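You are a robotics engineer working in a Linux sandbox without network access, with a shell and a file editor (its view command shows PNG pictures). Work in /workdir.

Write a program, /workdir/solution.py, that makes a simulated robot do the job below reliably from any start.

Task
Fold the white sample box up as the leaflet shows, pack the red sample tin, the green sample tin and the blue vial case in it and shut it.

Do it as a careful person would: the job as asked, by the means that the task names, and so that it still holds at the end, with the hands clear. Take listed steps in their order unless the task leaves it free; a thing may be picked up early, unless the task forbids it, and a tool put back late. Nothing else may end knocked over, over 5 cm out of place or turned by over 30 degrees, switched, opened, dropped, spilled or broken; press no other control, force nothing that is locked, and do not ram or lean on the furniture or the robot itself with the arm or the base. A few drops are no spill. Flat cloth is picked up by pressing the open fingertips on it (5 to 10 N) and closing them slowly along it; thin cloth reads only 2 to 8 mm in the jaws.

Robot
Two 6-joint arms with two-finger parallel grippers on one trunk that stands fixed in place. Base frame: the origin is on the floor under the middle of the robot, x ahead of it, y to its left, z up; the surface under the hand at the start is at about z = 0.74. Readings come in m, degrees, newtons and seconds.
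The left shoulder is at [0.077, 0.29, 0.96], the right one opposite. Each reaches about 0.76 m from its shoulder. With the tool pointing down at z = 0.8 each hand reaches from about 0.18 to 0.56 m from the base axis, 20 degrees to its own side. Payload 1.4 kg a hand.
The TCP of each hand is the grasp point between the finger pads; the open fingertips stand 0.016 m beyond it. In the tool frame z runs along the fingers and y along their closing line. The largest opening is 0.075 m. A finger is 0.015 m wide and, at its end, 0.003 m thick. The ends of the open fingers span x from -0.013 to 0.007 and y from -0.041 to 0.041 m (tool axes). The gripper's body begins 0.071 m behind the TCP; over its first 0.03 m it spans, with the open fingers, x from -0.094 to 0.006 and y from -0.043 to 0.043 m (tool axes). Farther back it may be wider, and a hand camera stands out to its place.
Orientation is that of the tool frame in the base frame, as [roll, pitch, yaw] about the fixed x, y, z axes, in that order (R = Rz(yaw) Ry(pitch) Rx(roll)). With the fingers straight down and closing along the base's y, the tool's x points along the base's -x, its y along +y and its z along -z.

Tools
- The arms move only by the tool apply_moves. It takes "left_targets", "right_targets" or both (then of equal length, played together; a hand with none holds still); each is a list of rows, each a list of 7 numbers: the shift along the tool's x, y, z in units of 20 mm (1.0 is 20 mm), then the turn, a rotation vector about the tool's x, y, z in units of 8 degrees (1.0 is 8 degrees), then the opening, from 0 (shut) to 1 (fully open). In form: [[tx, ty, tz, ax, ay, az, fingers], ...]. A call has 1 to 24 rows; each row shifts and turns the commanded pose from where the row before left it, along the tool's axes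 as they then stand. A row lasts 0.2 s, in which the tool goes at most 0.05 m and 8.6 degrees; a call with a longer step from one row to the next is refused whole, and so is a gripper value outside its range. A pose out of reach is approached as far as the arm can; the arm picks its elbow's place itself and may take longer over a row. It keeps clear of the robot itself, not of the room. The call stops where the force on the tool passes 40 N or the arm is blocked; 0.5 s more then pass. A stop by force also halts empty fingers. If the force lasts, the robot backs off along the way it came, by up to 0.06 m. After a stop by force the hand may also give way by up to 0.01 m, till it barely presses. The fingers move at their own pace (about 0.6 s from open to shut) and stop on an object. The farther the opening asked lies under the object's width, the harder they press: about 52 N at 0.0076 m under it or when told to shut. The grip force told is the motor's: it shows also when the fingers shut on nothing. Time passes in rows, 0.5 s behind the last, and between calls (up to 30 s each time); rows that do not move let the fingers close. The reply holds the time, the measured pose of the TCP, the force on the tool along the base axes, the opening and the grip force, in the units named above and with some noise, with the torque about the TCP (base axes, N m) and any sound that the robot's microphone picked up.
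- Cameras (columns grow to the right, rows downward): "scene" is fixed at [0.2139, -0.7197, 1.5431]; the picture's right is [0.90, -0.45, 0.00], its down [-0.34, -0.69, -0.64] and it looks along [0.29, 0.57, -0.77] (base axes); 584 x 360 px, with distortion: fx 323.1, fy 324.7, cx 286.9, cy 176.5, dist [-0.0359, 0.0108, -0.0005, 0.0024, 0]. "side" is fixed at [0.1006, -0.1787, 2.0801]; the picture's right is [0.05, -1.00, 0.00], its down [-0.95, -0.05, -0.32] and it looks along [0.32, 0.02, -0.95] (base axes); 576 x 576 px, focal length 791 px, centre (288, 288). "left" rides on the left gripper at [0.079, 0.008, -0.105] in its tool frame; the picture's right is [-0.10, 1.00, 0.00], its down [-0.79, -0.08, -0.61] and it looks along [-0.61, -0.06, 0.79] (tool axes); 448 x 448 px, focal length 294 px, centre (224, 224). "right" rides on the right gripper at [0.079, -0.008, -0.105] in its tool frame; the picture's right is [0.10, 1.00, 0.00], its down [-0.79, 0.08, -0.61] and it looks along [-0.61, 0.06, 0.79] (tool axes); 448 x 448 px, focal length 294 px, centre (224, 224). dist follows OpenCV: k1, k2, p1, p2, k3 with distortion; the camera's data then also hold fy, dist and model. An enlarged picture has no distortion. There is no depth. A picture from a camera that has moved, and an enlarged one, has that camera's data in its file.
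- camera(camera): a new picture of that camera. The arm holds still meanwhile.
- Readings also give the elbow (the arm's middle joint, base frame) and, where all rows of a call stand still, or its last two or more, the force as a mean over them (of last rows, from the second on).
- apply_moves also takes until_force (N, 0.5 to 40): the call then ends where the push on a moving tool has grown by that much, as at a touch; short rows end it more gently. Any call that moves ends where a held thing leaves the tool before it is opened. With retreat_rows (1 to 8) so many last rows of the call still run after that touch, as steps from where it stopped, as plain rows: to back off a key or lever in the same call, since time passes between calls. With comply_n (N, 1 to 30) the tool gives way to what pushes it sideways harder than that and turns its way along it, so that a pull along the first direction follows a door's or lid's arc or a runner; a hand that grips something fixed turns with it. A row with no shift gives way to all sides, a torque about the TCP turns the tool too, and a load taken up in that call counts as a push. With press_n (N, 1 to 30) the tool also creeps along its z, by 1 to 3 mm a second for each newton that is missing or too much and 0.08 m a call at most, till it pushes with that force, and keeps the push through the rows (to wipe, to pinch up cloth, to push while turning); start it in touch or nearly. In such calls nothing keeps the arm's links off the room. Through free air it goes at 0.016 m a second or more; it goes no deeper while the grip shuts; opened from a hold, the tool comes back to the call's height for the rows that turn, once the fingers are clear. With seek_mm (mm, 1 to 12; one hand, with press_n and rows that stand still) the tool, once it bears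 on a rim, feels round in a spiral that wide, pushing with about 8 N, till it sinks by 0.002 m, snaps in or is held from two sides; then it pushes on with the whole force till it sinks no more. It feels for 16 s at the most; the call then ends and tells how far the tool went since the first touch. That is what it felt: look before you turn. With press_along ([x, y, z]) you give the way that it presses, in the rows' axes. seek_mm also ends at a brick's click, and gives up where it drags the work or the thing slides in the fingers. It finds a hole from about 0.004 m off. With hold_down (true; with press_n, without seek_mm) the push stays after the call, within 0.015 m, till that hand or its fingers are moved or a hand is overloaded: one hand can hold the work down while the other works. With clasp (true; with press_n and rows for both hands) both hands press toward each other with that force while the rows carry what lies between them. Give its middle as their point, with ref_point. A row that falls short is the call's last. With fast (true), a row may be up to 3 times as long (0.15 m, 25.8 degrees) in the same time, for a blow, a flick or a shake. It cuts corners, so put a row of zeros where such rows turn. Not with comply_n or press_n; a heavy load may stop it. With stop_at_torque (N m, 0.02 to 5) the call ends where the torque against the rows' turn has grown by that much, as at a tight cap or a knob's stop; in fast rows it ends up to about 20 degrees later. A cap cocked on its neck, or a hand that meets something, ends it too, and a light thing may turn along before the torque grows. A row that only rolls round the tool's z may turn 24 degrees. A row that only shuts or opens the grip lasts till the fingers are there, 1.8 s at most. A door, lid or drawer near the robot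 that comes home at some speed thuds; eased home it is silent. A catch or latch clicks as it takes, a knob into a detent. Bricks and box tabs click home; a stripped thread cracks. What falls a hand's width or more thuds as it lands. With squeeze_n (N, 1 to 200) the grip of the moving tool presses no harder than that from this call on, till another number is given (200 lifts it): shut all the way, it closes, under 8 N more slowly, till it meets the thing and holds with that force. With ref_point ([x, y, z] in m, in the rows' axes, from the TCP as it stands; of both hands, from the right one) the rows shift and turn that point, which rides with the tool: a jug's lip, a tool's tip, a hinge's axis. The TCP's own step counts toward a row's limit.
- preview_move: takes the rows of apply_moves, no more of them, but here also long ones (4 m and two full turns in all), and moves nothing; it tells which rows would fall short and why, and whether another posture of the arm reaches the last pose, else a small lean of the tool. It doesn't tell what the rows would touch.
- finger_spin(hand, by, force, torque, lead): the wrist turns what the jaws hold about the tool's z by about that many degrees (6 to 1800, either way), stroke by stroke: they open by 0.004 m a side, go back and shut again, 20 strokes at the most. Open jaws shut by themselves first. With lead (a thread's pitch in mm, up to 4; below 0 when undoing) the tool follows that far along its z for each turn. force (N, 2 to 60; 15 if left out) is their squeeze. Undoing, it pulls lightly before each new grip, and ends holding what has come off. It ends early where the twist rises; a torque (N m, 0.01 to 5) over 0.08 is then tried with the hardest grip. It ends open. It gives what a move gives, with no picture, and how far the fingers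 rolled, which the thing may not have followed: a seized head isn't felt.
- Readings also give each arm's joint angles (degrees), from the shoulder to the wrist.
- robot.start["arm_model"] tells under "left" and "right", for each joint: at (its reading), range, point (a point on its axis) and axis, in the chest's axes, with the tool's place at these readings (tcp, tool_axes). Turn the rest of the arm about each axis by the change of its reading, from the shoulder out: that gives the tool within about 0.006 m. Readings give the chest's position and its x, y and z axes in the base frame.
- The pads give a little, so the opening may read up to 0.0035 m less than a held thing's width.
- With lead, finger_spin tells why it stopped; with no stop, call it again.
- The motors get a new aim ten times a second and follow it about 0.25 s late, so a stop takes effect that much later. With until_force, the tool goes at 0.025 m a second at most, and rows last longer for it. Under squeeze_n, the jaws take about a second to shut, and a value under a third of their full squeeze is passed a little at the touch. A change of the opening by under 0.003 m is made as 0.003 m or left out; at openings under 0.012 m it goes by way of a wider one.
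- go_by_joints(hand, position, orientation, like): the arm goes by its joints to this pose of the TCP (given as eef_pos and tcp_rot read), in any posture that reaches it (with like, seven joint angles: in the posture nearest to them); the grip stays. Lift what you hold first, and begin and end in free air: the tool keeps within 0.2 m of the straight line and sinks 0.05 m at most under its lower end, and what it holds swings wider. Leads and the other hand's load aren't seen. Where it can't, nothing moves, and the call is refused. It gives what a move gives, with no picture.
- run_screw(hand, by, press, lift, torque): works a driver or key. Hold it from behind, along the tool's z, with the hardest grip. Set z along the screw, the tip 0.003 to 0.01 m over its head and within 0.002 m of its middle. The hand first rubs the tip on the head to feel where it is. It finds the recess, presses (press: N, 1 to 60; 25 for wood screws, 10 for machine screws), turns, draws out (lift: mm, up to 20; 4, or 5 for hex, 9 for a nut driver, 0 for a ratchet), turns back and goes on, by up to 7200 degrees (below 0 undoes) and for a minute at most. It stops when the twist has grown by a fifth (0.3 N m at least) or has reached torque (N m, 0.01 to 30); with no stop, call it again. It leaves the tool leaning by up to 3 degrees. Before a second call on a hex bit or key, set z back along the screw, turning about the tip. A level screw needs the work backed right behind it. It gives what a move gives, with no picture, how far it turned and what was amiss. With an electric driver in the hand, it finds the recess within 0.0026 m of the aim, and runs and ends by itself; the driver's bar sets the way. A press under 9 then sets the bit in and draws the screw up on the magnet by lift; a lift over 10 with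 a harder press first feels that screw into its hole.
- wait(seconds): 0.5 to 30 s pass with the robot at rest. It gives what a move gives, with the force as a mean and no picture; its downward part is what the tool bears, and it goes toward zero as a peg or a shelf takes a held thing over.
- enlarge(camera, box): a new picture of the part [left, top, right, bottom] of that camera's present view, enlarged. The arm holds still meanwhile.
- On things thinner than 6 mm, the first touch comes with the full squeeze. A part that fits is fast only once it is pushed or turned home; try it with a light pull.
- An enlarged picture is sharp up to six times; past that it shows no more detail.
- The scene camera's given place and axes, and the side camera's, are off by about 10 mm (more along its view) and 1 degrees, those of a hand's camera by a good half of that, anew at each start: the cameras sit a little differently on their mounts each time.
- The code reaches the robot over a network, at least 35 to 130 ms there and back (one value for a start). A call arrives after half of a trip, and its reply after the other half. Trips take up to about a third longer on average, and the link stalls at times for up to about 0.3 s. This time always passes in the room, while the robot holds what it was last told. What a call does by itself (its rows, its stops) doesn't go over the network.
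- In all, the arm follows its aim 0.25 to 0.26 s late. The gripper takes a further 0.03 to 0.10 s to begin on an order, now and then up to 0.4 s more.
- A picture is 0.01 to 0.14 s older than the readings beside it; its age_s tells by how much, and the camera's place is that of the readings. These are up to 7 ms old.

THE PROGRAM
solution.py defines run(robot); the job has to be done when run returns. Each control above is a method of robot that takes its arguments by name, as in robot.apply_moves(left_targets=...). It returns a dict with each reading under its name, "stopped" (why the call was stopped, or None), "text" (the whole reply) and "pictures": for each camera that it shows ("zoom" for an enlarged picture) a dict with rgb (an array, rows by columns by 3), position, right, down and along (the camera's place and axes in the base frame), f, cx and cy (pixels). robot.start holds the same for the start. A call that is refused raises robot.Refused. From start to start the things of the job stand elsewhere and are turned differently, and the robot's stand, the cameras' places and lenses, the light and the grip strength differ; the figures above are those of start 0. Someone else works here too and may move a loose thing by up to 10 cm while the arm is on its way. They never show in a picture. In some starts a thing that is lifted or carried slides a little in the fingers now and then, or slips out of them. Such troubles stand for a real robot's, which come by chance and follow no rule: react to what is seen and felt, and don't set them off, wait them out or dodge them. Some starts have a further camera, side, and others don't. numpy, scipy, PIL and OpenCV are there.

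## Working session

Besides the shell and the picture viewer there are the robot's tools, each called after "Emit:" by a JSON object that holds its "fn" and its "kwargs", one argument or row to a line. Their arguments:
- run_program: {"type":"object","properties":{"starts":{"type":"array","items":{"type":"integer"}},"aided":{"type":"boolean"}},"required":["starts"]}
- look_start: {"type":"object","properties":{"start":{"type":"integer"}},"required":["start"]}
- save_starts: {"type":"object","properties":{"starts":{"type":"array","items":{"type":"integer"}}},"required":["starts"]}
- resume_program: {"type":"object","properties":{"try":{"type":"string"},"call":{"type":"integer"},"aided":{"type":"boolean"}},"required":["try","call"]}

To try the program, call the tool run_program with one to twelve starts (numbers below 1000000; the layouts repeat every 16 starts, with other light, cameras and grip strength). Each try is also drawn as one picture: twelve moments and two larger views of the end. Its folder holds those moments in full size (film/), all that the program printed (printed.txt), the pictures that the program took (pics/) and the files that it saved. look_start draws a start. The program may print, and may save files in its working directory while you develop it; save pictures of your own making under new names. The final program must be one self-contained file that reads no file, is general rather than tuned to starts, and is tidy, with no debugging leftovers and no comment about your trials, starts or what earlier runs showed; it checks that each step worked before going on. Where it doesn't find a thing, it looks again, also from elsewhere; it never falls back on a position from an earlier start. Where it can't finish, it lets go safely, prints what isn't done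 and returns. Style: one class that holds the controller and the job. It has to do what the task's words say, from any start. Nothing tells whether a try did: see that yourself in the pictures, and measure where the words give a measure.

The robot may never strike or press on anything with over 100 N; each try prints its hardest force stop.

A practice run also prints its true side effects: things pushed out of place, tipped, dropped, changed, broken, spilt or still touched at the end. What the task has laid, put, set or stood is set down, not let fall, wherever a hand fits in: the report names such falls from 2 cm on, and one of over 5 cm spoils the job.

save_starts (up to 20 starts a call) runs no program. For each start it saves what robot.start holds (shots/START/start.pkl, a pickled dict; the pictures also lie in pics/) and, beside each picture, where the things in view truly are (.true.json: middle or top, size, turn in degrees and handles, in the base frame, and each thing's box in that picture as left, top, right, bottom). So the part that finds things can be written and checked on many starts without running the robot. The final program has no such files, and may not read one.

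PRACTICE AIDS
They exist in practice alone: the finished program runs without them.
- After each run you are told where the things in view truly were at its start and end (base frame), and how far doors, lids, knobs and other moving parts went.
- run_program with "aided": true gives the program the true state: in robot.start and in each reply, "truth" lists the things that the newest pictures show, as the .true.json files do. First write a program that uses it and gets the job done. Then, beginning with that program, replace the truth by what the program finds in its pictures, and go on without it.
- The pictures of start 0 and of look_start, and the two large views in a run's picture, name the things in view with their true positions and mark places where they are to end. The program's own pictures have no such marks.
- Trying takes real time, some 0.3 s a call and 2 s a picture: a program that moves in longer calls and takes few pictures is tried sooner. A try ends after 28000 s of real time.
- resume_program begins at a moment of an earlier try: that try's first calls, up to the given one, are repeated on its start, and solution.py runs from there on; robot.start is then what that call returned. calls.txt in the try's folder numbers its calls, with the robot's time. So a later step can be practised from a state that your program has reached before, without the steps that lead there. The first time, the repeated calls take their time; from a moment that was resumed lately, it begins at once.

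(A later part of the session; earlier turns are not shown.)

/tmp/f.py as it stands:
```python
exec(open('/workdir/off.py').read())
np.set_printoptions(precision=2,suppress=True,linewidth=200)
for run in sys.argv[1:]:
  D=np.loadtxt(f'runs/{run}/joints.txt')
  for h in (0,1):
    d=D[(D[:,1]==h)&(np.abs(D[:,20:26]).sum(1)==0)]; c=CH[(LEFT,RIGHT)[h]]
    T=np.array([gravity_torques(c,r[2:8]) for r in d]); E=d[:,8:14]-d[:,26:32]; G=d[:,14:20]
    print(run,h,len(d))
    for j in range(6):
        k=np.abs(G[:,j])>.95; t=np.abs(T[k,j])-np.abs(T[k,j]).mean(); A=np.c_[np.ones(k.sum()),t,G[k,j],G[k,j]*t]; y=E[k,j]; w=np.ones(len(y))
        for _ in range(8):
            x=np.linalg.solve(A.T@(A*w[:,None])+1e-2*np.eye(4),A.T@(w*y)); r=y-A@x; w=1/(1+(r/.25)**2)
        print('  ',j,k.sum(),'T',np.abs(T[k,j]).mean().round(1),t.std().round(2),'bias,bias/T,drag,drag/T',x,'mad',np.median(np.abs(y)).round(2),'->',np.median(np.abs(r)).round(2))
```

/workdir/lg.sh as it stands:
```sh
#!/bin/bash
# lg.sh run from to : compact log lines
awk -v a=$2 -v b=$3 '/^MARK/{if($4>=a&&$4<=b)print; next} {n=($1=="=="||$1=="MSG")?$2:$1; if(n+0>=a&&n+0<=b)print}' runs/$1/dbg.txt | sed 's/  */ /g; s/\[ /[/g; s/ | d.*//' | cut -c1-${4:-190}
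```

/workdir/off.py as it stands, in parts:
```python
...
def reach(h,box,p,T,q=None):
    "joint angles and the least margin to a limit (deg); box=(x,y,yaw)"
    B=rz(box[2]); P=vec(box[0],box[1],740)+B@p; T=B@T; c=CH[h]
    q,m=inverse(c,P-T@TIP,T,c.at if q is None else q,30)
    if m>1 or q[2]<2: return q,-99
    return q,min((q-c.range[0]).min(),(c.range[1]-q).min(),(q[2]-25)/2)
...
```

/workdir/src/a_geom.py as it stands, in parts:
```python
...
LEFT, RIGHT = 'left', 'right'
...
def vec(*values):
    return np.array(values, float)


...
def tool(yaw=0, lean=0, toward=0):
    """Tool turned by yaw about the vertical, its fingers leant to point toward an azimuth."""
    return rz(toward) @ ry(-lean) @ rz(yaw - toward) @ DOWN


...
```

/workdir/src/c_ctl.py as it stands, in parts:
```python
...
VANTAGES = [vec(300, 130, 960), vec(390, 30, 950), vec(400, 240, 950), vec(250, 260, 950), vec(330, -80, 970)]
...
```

```bash
cd /workdir && ./lg.sh 067_start8 0 14 | grep -v "^MARK"; echo; grep -v "^MARK" runs/067_start0/dbg.txt | awk '{n=($1=="=="||$1=="MSG")?$2:$1; if(n+0>=22&&n+0<=120||$1=="edge")print}' | sed 's/  */ /g; s/\[ /[/g' | cut -c1-210; echo;  ./lg.sh 067_start13 95 175 | grep -v "^MARK"
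```

```text
== 2 t=2 find the blank
7 look r ok 213 - 0 dp [9.4 3.8 -1.6] dr [-2.1 0.6 0.8] 
10 look l ok 383 - 0 dp [-1.4 -3. 5.2] dr [-3.2 -0.4 2.6] 
== 10 t=14 find the items
12 items r [389.8 178.6 1.4] y173 m0.3 T[384. 182. -0.5 111. 0. ]; g [424.4 277.7 -2.5] y2 m0.5 T[413. 282. -0.5 154. 0. ]; b [558.1 233.6 0. ] y8 m8.1 T[551. 266. -0.5 -39. 0. ];
== 12 t=18 MISHAP a pose is out of reach

edge 320 route ('far side', array([417. , -130. , -13.5]), array([412., -58., 0.]), array([406., -8., 0.]))
22 items g [354.7 255.1 -4.5] y180 m0.5 T[356. 254. -0.5 8. 0. ]; b [670.1 148.4 -15.1] y136 m1.6 T[654. 147. -0.5 -45. 0. ];
== 22 t=37 move the red sample tin out of the way | d [-3.5 1.3 -0.7 -0.5] t0
24 items r [555.1 116.1 1.2] y177 m0.3 T[554. 121. -0.5 42. 0. ]; b [645.8 147.1 0. ] y135 m3.5 T[654. 147. -0.5 -45. 0. ];
25 on item l [-52.7 320.5 -2.5] e [-14.9 4.3 -23.6] r [1.5 3.3 0.5] F [1.1 -0.3 7.8] w 0.0 g 34 | d [-3.5 1.3 -0.7 -0.5] t0
26 drawn l [-111.7 412. -4.4] e [-21.6 1.3 -25.4] r [0.5 4.4 0.1] F [6.5 -2.6 2.1] w 0.0 g 34 | d [-3.5 1.3 -0.7 -0.5] t0
30 items r [546.3 238.7 1.2] y180 m0.3 T[548. 240. -0.5 19. 0. ]; b [644.9 165.5 0. ] y155 m4.1 T[654. 147. -0.5 -45. 0. ];
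32 items r [549.6 237.6 0.3] y1 m0.2 T[548. 240. -0.5 19. 0. ]; b [632.4 165.6 0. ] y30 m7.3 T[654. 147. -0.5 -45. 0. ];
== 32 t=56 move the blue vial case out of the way | d [-3.5 1.3 -0.7 -0.5] t0
== 32 t=56 draw the blank near | d [-3.5 1.3 -0.7 -0.5] t0
35 look r ok 122 - 0 dp [-0.8 1.3 -0.3] dr [0. 0.1 0. ] 
37 slid r [-149.3 -58.2 -0.9] e [-5.2 -3.3 -3.9] r [-0.9 0.6 0.6] F [8.2 1.7 12. ] w 75.0 g 0 | d [-119. -0.7 -0.7 -0.4] t0
40 look r ok 144 - 0 dp [9.9 4. 1.5] dr [0.1 -0.2 0.2] 
42 slid r [10.1 -21.5 -0.2] e [-12.4 -8.6 -3.2] r [-1.6 2.4 0.4] F [-11.4 -3.1 15. ] w 74.8 g 0 | d [2.7 0.3 -0.5 -0.3] t0
45 look r ok 134 - 0 dp [0.6 0.7 0.3] dr [0. -0. -0.1] 
== 45 t=80 slide the blank to the left | d [-3.9 1.1 -0.5 -0.3] t0
47 look r ok 122 - 1 dp [-0.8 -1.6 -0.9] dr [-0.2 0.2 -0.2] 
49 slid r [-8.5 85.5 0. ] e [4. -0.5 -3. ] r [0.2 -0.7 -0.1] F [-1.8 -9.2 14.3] w 75.0 g 0 | d [7.7 62.4 -0.5 1.7] t0
52 look r ok 183 - 3 dp [0.5 10.1 -0. ] dr [-0.1 0.1 -1.8] 
== 52 t=91 raise the far side | d [-2.8 -0.9 -0.5 -0.1] t0
54 look r ok 185 - 0 dp [1.4 0.3 0.9] dr [0.3 -0. -0. ] fs=1(39, 0)
58 bite far side 54 0 -2 r [106.8 -43.4 -3.1] e [-6. 1.6 -5.5] r [0.2 1.3 0.1] F [6.1 2.6 21.3] w 46.0 g 10 | d [-3.6 0.1 -0.5 -0.2] t0
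60 roll r [95.8 -44.8 20.7] e [-6.7 0.2 -0.2] r [-0.1 0.4 -0.6] F [-3.1 -0.4 18.7] w 45.3 g 6 fs=57 | d [-3.6 0.1 -0.5 -0.2] t0
62 look r ok 182 - 1 dp [-12.8 -2.5 -0.1] dr [0.1 0.1 -0.7] fs=28(39, 0)
66 look l ok 210 - 0 dp [-0.2 3.7 -1.5] dr [0.1 -0. -0.2] 
69 look r ok 57 - 0 dp [-1.9 1.9 -0.1] dr [0.4 0.4 0.1] fs=27(34, 0)
70 high r [151. -45.6 14.1] e [-3.2 0.2 -5. ] r [-0.3 0.7 0.2] F [7.4 2.7 -1.9] w 0.0 g 38 fs=27 | d [-1.9 2.2 -0.5 0.3] t0
71 low r [141.9 -47.3 7.6] e [-1. -2.4 -5.6] r [-0.1 0.7 -0.4] F [7.7 0.8 -1. ] w 0.0 g 38 fs=27 | d [-1.9 2.2 -0.5 0.3] t0
72 leg 37 r [133.4 -46.8 15.3] e [-1.1 -1.8 -0.9] r [-0.3 0. -0.2] F [9. 0.8 -1.1] w 0.0 g 38 fs=38 | d [-1.9 2.2 -0.5 0.3] t0
73 leg 57 r [125.4 -46.6 23.7] e [2.8 -1.6 -3.3] r [-0.6 -0.2 0. ] F [9.4 1.2 -3.1] w 0.0 g 38 fs=51 | d [-1.9 2.2 -0.5 0.3] t0
74 leg 77 r [105.2 -46.5 33.9] e [-2.2 -1.5 -2.5] r [-0.6 0.2 0. ] F [8.5 1.2 -2.6] w 0.0 g 38 fs=77 | d [-1.9 2.2 -0.5 -0.7] t0
75 leg 96 r [82.1 -47.2 40.5] e [-9.6 -3.2 -1.6] r [-1.1 1.7 0.2] F [-2.3 -1.8 -1.9] w 0.0 g 38 back=-1 fs=97 front=1 nfe=1 | d [-4.9 1.2 1.5 -1.7] t1
76 leg 116 r [74.3 -42.7 43.2] e [-2.9 2.2 2.5] r [0.3 0.4 0.2] F [-2.3 -1.7 1.9] w 0.0 g 38 fs=105 front=1 nfe=1 | d [-4.9 1.2 -0.5 -1.7] t0
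77 leg 135 r [72.9 -44.7 31.2] e [9.4 0.3 -2.9] r [-0.1 -2.3 0.1] F [-3.1 -1.3 2. ] w 0.0 g 38 fs=112 front=1 nfe=1 | d [-4.9 1.2 -0.5 -1.7] t0
78 leg 155 r [55. -49.2 21.1] e [2.1 -4.3 -1.4] r [-0.6 -0. -0.4] F [9.7 -0.7 11.8] w 0.0 g 38 fbe=-12 ffe=-12 fs=142 nfe=1 | d [-4.9 1.2 -0.5 -1.7] t0
79 peak r [52.9 -48.8 18.5] e [-0.1 -3.8 -4. ] r [-1. -0. -0.1] F [7.8 -1.2 10.5] w 0.0 g 38 fbe=-28 ffe=-28 fs=147 nfe=1 | d [-5.9 1.2 -0.5 -1.7] t0
81 look r ok 56 - 36 dp [3.6 6.1 0.5] dr [0. -0.2 2.2] fs=85(35, 0) ffe=-30(0, 0) fbe=-28(2, 31)
== 81 t=149 raise the far side fbe=-12 ffe=-12 fs=84 nfe=1 | d [-4.5 1.9 -0.5 0.4] t0
83 look r ok 60 - 36 dp [0.2 -0.2 -0.2] dr [-0.1 -0. -0.1] fs=85(36, 0)
84 high r [116. -44.4 49.1] e [0.4 1. 3.2] r [-0.2 -0.2 -0.1] F [4.3 1.2 0.6] w 0.0 g 38 fbe=-12 ffe=-12 fs=84 nfe=1 | d [-4.3 2.2 -0.5 0.4] t0
85 low r [102.4 -46. 32.5] e [-2.2 -1. -7.9] r [-0.5 0.7 -0. ] F [5.6 0.6 -0.9] w 0.0 g 37 fbe=-12 ffe=-12 fs=84 nfe=1 | d [-4.3 2.2 -0.5 0.4] t0
86 leg 95 r [89.8 -45.8 39.6] e [-2.1 -1.4 -2.3] r [-0.2 0.2 -0. ] F [-3.9 -1.8 -0.3] w 0.0 g 37 fbe=-12 ffe=-12 fs=94 nfe=1 | d [-4.3 2.2 -0.5 0.4] t0
87 leg 111 r [77.2 -44.9 43.6] e [-3.6 0.1 2.2] r [-0.2 0.1 0.1] F [-4.3 -1.8 0.8] w 0.0 g 37 fbe=-12 ffe=-12 fs=107 nfe=1 | d [-4.3 2.2 -0.5 0.4] t0
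88 leg 127 r [63.8 -44.6 35.3] e [-5.1 0.4 -2.2] r [-0.3 1.3 0.1] F [-4.2 -1.2 1.4] w 0.0 g 38 fbe=-12 ffe=-12 fs=127 nfe=1 | d [-4.3 2.2 -0.5 0.4] t0
89 leg 144 r [50.9 -45.2 26.8] e [-7.7 1.3 -2.8] r [-0.2 1.9 0.3] F [7.9 1.5 4.4] w 0.0 g 37 fbe=-20 ffe=-20 fs=143 nfe=1 | d [-4.3 2.2 -0.5 0.4] t0
90 leg 160 r [47.6 -45.6 21.1] e [-3.4 -0.6 2.2] r [0. 1. -0.3] F [7.6 1.9 14.3] w 0.0 g 38 fbe=-36 ffe=-36 fs=150 nfe=1 | d [-4.3 2.2 -0.5 0.4] t0
91 peak r [43.7 -45.8 14.2] e [-7.3 -0.8 -4.8] r [-0.7 1. 0.2] F [3. 0.2 11.3] w 0.0 g 38 fbe=-74 ffe=-74 fs=160 nfe=1 | d [-4.3 2.2 -0.5 0.4] t0
93 look r ok 105 - 16 dp [0.3 0.5 0. ] dr [-0. 0.1 0.1] fs=94(35, 0) ffe=-39(23, 8) fbe=-40(14, 8)
== 93 t=170 set the box straight fbe=-39 ffe=-39 fs=94 nfe=1 | d [-3.8 2.3 -0.5 0.5] t0
97 look r ok 166 - 27 dp [2.2 -3.8 0.2] dr [0.1 -0.1 -0.4] fs=94(36, 0)
98 gripped r [81.8 -47.5 17.5] e [-4.7 -2.5 -4.5] r [-0.6 0.4 -0.3] F [3.5 0.6 -0.2] w 2.2 g 51 fbe=-39 ffe=-39 | d [-7. 2.1 0.5 -0.5] t0
101 look r ok 139 - 6 dp [1.8 -3.2 -0.4] dr [-0. 0. -0.3] fs=88(0, 0)
== 101 t=186 break the crease of the near side fbe=-39 ffe=-39 | d [-2.9 -0.1 0.5 0.7] t0
103 look r ok 116 - 1 dp [0.2 -1.9 -1. ] dr [-0.3 0. -0. ] ns=1(0, 0)
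107 bite near side 46 16 -2 r [-112.6 -39.7 1.2] e [0.2 -4.3 -0.8] r [-1.2 -0.9 -0.1] F [-6.2 -1.2 14.8] w 44.9 g 8 fbe=-39 nfe=1 | d [-1.5 -0.5 -0.7 0.7] t0
109 roll r [-101.2 -38.2 16.3] e [3.7 -3.2 -2.6] r [-0.4 -1.3 1. ] F [-5.6 -1. 19. ] w 44.7 g 8 fbe=-39 nfe=1 ns=48 | d [-1.5 -0.5 -0.7 -0.3] t0
111 look r ok 125 - 2 dp [16.4 1.9 0. ] dr [0. -0.1 -0.6] ns=22(0, 0)
== 111 t=208 break the crease of the near wing fbe=-39 nfe=1 ns=21 | d [-2.5 -1.7 -0.9 0.2] t0
113 look r ok 144 - 4 dp [2.9 0.1 1.3] dr [0.5 -0.2 -0.3] nw=0(3, 0)
117 bite near wing 46 16 -2 r [-110.7 -224.5 -5.7] e [-6.3 -2.4 -7.8] r [-1.3 0.5 0.5] F [-3.7 -0.2 3.5] w 26.8 g 0 fbe=-39 ffe=-39 ns=21 nw=-2 | d [-47.5 -0.2 19.2 8.2] t33
 MSG 118 heard: thud
119 look r BAD 40 - 173 dp [-0.1 -0. -0. ] dr [-0. 0. 0.] nw=0(0, 14)
== 119 t=222 MISHAP the box is not where it was nw=-1 | d [-163.5 -109.2 -531.8 89.2] t62

95 low r [102.2 -47.6 34.7] e [-3.5 -2.6 -5.3] r [-0.6 0.6 -0.1] F [4.7 1.9 -2.3] w 0.0 g 40 fbe=-8 ffe=-8 fs=83
96 leg 93 r [94.6 -46.1 39.1] e [1. -1.9 -2.6] r [-0.2 -0.1 -0.4] F [-2.8 -2.3 -0.1] w 0.0 g 40 fbe=-8 ffe=-8
97 leg 110 r [78.8 -43.6 43.6] e [-2.8 1.4 2.1] r [-0.1 0. 0.4] F [-2.9 -2.9 0.6] w 0.0 g 40 fbe=-8 ffe=-8 fs=108
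98 leg 127 r [62. -47.6 35.5] e [-7.4 -2.6 -2.3] r [-0.6 1.2 0.7] F [-2.3 -2.3 2.8] w 0.0 g 40 fbe=-8 ffe=-8 fs=128
99 leg 143 r [51.8 -48.6 27.8] e [-7.7 -2.4 -2.4] r [-0.7 1.6 0.4] F [8. 1.4 7.7] w 0.0 g 40 fbe=-16 ffe=-16 fs=143
100 leg 160 r [46.6 -49.8 20.6] e [-4.7 -5. 1. ] r [-0.7 1.7 -0.6] F [4.9 -0.6 19.5] w 0.0 g 40 fbe=-37 ffe=-37 fs=150
101 peak r [44.5 -48.7 13.7] e [-6.8 -3.9 -5.9] r [-0.8 1.7 -0.4] F [5.8 -0.1 16.5] w 0.0 g 40 fbe=-79 ffe=-79 fs=161
103 look r ok 83 - 20 dp [-0.4 0.4 -0.4] dr [-0. 0.1 0.1] fs=94(34, 1) ffe=-42(14, 19) fbe=-43(15, 0)
== 103 t=194 set the box straight fbe=-43 ffe=-43 fs=94
107 look r ok 149 - 31 dp [1.2 -2.7 -0.5] dr [-0.1 0.3 -0.1] fs=96(30, 0)
108 gripped r [84.8 -46.8 19.5] e [-1.7 -1.8 -2.5] r [-0.3 0.2 -0.2] F [3.7 3.5 0.8] w 2.6 g 32 fbe=-43 ffe=-43
111 look r ok 154 - 16 dp [1. -3.1 -0.2] dr [-0. -0. -0.3] fs=88(0, 0)
== 111 t=213 break the crease of the near side fbe=-43 ffe=-43
113 look r ok 173 - 0 dp [0.2 -5.3 -2.6] dr [-0.8 0.2 -0.1] ns=1(39, 0)
117 bite near side 46 16 -2 r [-112.3 -41.6 1.8] e [0.6 -6.1 -0.1] r [-1.1 -0.8 -0.1] F [-4.1 -0.7 13.3] w 44.6 g 11 fbe=-43
119 roll r [-101. -41. 17.5] e [3.9 -6. -1.4] r [-1. -1.6 1.8] F [-5.4 -1.6 21.3] w 44.5 g 10 fbe=-43 ns=48
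121 look r ok 182 - 1 dp [11.7 0.7 -0.2] dr [0. 0. 1.3] ns=21(39, 0)
== 121 t=235 break the crease of the near wing fbe=-43 ns=21
123 look r ok 106 - 9 dp [0.9 3.3 0.9] dr [0.6 -0.3 0.1] nw=-1(18, 0)
127 bite near wing 50 8 -2 r [-104.9 -223. 1. ] e [-0.2 -1. -1. ] r [-0.1 -0.7 0.1] F [-5.8 -2.5 9.3] w 35.2 g 7 fbe=-43 ns=21
129 roll r [-94.2 -224.7 11.2] e [2.6 -2.7 -5.4] r [-0.7 -0.7 0.5] F [-6.1 -0.6 15.4] w 29.0 g 0 fbe=-43 ns=21
131 look r ok 120 - 1 dp [1.6 0.5 0.2] dr [0.2 0. 0.2] nw=7(18, 0)
133 look r ok 110 - 1 dp [-0.2 -0.1 -0.1] dr [0.1 0. -0. ] nw=6(17, 1)
137 bite near wing 50 8 -0.5 r [-103.3 -223.1 1.8] e [1.4 -1.1 -0.7] r [-0.2 -0.5 0.1] F [-2.8 -3.2 8.8] w 27.7 g 2 fbe=-43 ns=21
139 look r ok 154 - 0 dp [27. 4. 0.6] dr [0.2 -0.3 3.7] nw=1(26, 0)
141 look r ok 104 - 2 dp [-1.3 -1.5 -0.5] dr [-0.2 0.2 -0. ] nw=2(15, 0)
 MSG 142 right hand out of reach, approached as far as the arm can: row 12 (row 12: the arm would meet the robot's body; short by 0.01 m and 2.0 degrees)
== 142 t=276 MISHAP a move was cut short (right hand out of reach, approached as far as the arm can: row 12 (row 12: the arm would meet the robot's body; short by 0.01 m and 2.0 degrees)) fb
== 148 t=283 break the crease of the near wing fbe=-43 ns=21
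150 look r ok 87 - 1 dp [0.3 -0.6 0. ] dr [0.2 -0.1 -0. ] nw=1(18, 0)
154 bite near wing 54 0 -2 r [-104.8 -223.4 0.4] e [-0.3 -1.6 -1.7] r [0.1 -0.6 -0.3] F [-3.9 -4.4 7.5] w 35.5 g 9 fbe=-43 ns=21
156 roll r [-92.2 -225.6 11.1] e [3.6 -3.6 -6.3] r [-0.2 -0.8 0.8] F [-6.1 -1.4 14. ] w 29.0 g 0 fbe=-43 ns=21
158 look r ok 87 - 1 dp [2.4 -0.5 0. ] dr [-0. -0. 0.6] nw=8(18, 0)
160 look r ok 87 - 7 dp [0.2 -0.2 0. ] dr [0. 0. -0.1] nw=8(17, 0)
164 bite near wing 54 0 -0.5 r [-103.2 -222.9 1.2] e [1.3 -1.1 -1.3] r [0.2 -0.6 0. ] F [-3.4 -4. 9. ] w 27.0 g 1 fbe=-43 ns=21
 MSG 165 stops so far: 1
 MSG 165 stopped in row 3 (right hand): the arm was blocked (hand on something outside); the commanded pose is now the measured one
== 165 t=316 MISHAP a move was cut short (stopped in row 3 (right hand): the arm was blocked (hand on something outside); the commanded pose is now the measured one) fbe=-43 ns=21
 MSG 166 stops so far: 1
 MSG 167 stops so far: 1
 MSG 168 stops so far: 1
 MSG 169 stops so far: 1
 MSG 170 stops so far: 1
 MSG 171 stops so far: 1
== 171 t=322 break the crease of the near wing fbe=-43 ns=21
 MSG 172 stops so far: 1
173 look r ok 85 - 2 dp [7.8 -3.3 0. ] dr [0.1 -0. 1.1] nw=7(13, 0)
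 MSG 174 right hand out of reach, approached as far as the arm can: row 13 (row 13: the arm would meet the robot's body; short by 0.004 m and 1.0 degrees)
 MSG 174 stops so far: 1
== 174 t=328 MISHAP a move was cut short (right hand out of reach, approached as far as the arm can: row 13 (row 13: the arm would meet the robot's body; short by 0.004 m and 1.0 degrees)) f
 MSG 175 stops so far: 1
```

View /workdir/runs/067_start0/film.png

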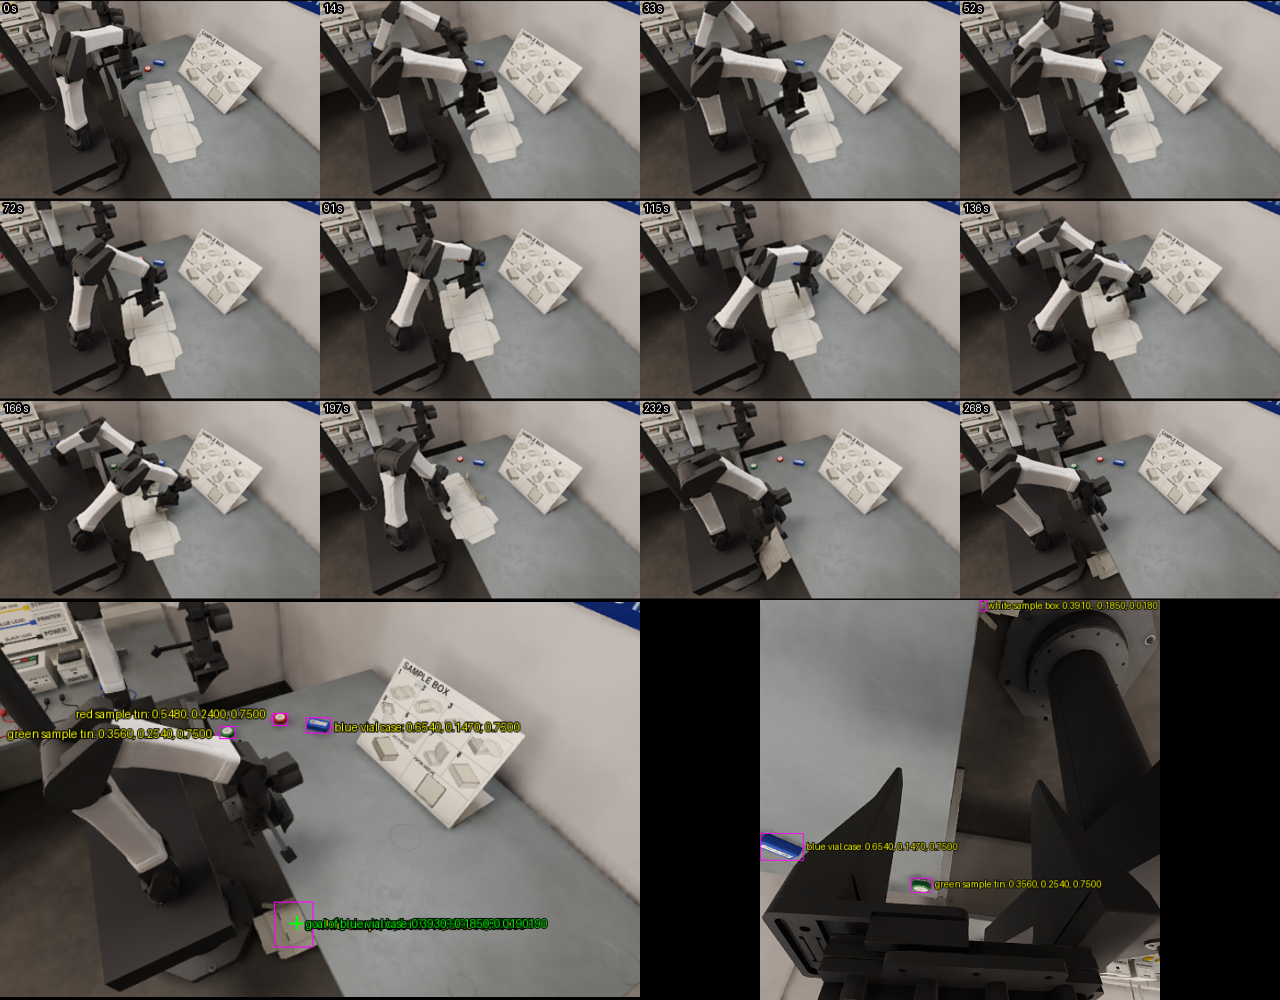

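```bash
cd /workdir && python3 /tmp/f.py 067_start0 067_start13 | grep -v "^   [05] "; python3 - <<'E'
exec(open('/workdir/off.py').read())
for v in VANTAGES+[vec(380,40,920),vec(400,230,920),vec(420,150,920)]:
    print(v,[ (reach(LEFT,(0,0,0),v-(0,0,740),tool(0,l,0))[1]).round() for l in (0,15,30)])
E
```

```text
067_start0 0 27
   1 24 T 8.1 2.74 bias,bias/T,drag,drag/T [-0.01 -0.01 -0.06 -0.06] mad 0.24 -> 0.26
   2 24 T 4.8 0.32 bias,bias/T,drag,drag/T [0.28 0.06 0.17 0.23] mad 0.33 -> 0.29
   3 24 T 0.1 0.18 bias,bias/T,drag,drag/T [-0.28  0.55  0.01  0.4 ] mad 0.36 -> 0.25
   4 14 T 0.0 0.07 bias,bias/T,drag,drag/T [-0.01  0.77  0.23 -0.61] mad 0.27 -> 0.09
067_start0 1 40
   1 39 T 8.0 3.27 bias,bias/T,drag,drag/T [ 0.02  0.03  0.09 -0.14] mad 0.46 -> 0.2
   2 39 T 4.5 0.46 bias,bias/T,drag,drag/T [-0.04 -0.08  0.11 -0.13] mad 0.23 -> 0.18
   3 38 T 0.2 0.15 bias,bias/T,drag,drag/T [-0.02  0.02 -0.09 -0.17] mad 0.21 -> 0.24
   4 29 T 0.1 0.05 bias,bias/T,drag,drag/T [ 0.12 -0.51  0.02  0.5 ] mad 0.1 -> 0.11
067_start13 0 33
   1 30 T 7.6 2.41 bias,bias/T,drag,drag/T [ 0.17 -0.06  0.06 -0.13] mad 0.18 -> 0.15
   2 30 T 4.6 0.45 bias,bias/T,drag,drag/T [ 0.26  0.22  0.2  -0.04] mad 0.21 -> 0.19
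   3 30 T 0.1 0.13 bias,bias/T,drag,drag/T [-0.17 -0.19 -0.08 -0.13] mad 0.32 -> 0.21
   4 22 T 0.0 0.07 bias,bias/T,drag,drag/T [ 0.05  0.25  0.06 -0.46] mad 0.13 -> 0.1
067_start13 1 46
   1 39 T 6.9 3.09 bias,bias/T,drag,drag/T [ 0.05 -0.03  0.05 -0.07] mad 0.34 -> 0.16
   2 41 T 4.3 0.43 bias,bias/T,drag,drag/T [ 0.53 -0.69 -0.25  0.91] mad 0.25 -> 0.15
   3 41 T 0.2 0.17 bias,bias/T,drag,drag/T [-0.2   0.36 -0.32  0.15] mad 0.24 -> 0.27
   4 35 T 0.0 0.02 bias,bias/T,drag,drag/T [ 0.05  0.47  0.06 -0.4 ] mad 0.12 -> 0.13
[300. 130. 960.] [np.float64(12.0), np.float64(25.0), np.float64(38.0)]
[390.  30. 950.] [np.float64(-5.0), np.float64(18.0), np.float64(31.0)]
[400. 240. 950.] [np.float64(10.0), np.float64(29.0), np.float64(44.0)]
[250. 260. 950.] [np.float64(15.0), np.float64(25.0), np.float64(35.0)]Traceback (most recent call last):
  File "<stdin>", line 3, in <module>
AttributeError: 'int' object has no attribute 'round'
```

```bash
cd /workdir; ls; wc -l src/*.py; cat mk.sh; cat lg.sh
```

```text
cal.pkl
dev.py
dry.py
ed.py
exp
kin.py
last.sh
layouts.npy
lg.sh
lib0.py
lib1.py
mk.sh
mont.py
off.py
old
pics
runs
shots
solution.py
src
start0
v
vis.py
  219 src/a_geom.py
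  241 src/b_vision.py
  354 src/c_ctl.py
  261 src/d_fold.py
  135 src/e_lid.py
  212 src/f_items.py
  117 src/g_job.py
   97 src/x_dbg.py
 1636 total
#!/bin/bash
# mk.sh exp.py [mark.pkl] : library + debug layer + experiment (+ saved state for resume_program) -> solution.py
cd /workdir; cat src/[a-h]_*.py src/x_dbg.py $1 > solution.py
[ -n "$2" ] && python3 -c "
import base64,zlib,pickle;b=open('$2','rb').read();print('SAVED=%r'%base64.b64encode(zlib.compress(b)));import sys;print('resume at call',pickle.loads(b)['n'],file=sys.stderr)" >> solution.py
python3 -c "import ast;ast.parse(open('/workdir/solution.py').read())"
#!/bin/bash
# lg.sh run from to : compact log lines
awk -v a=$2 -v b=$3 '/^MARK/{if($4>=a&&$4<=b)print; next} {n=($1=="=="||$1=="MSG")?$2:$1; if(n+0>=a&&n+0<=b)print}' runs/$1/dbg.txt | sed 's/  */ /g; s/\[ /[/g; s/ | d.*//' | cut -c1-${4:-190}
```

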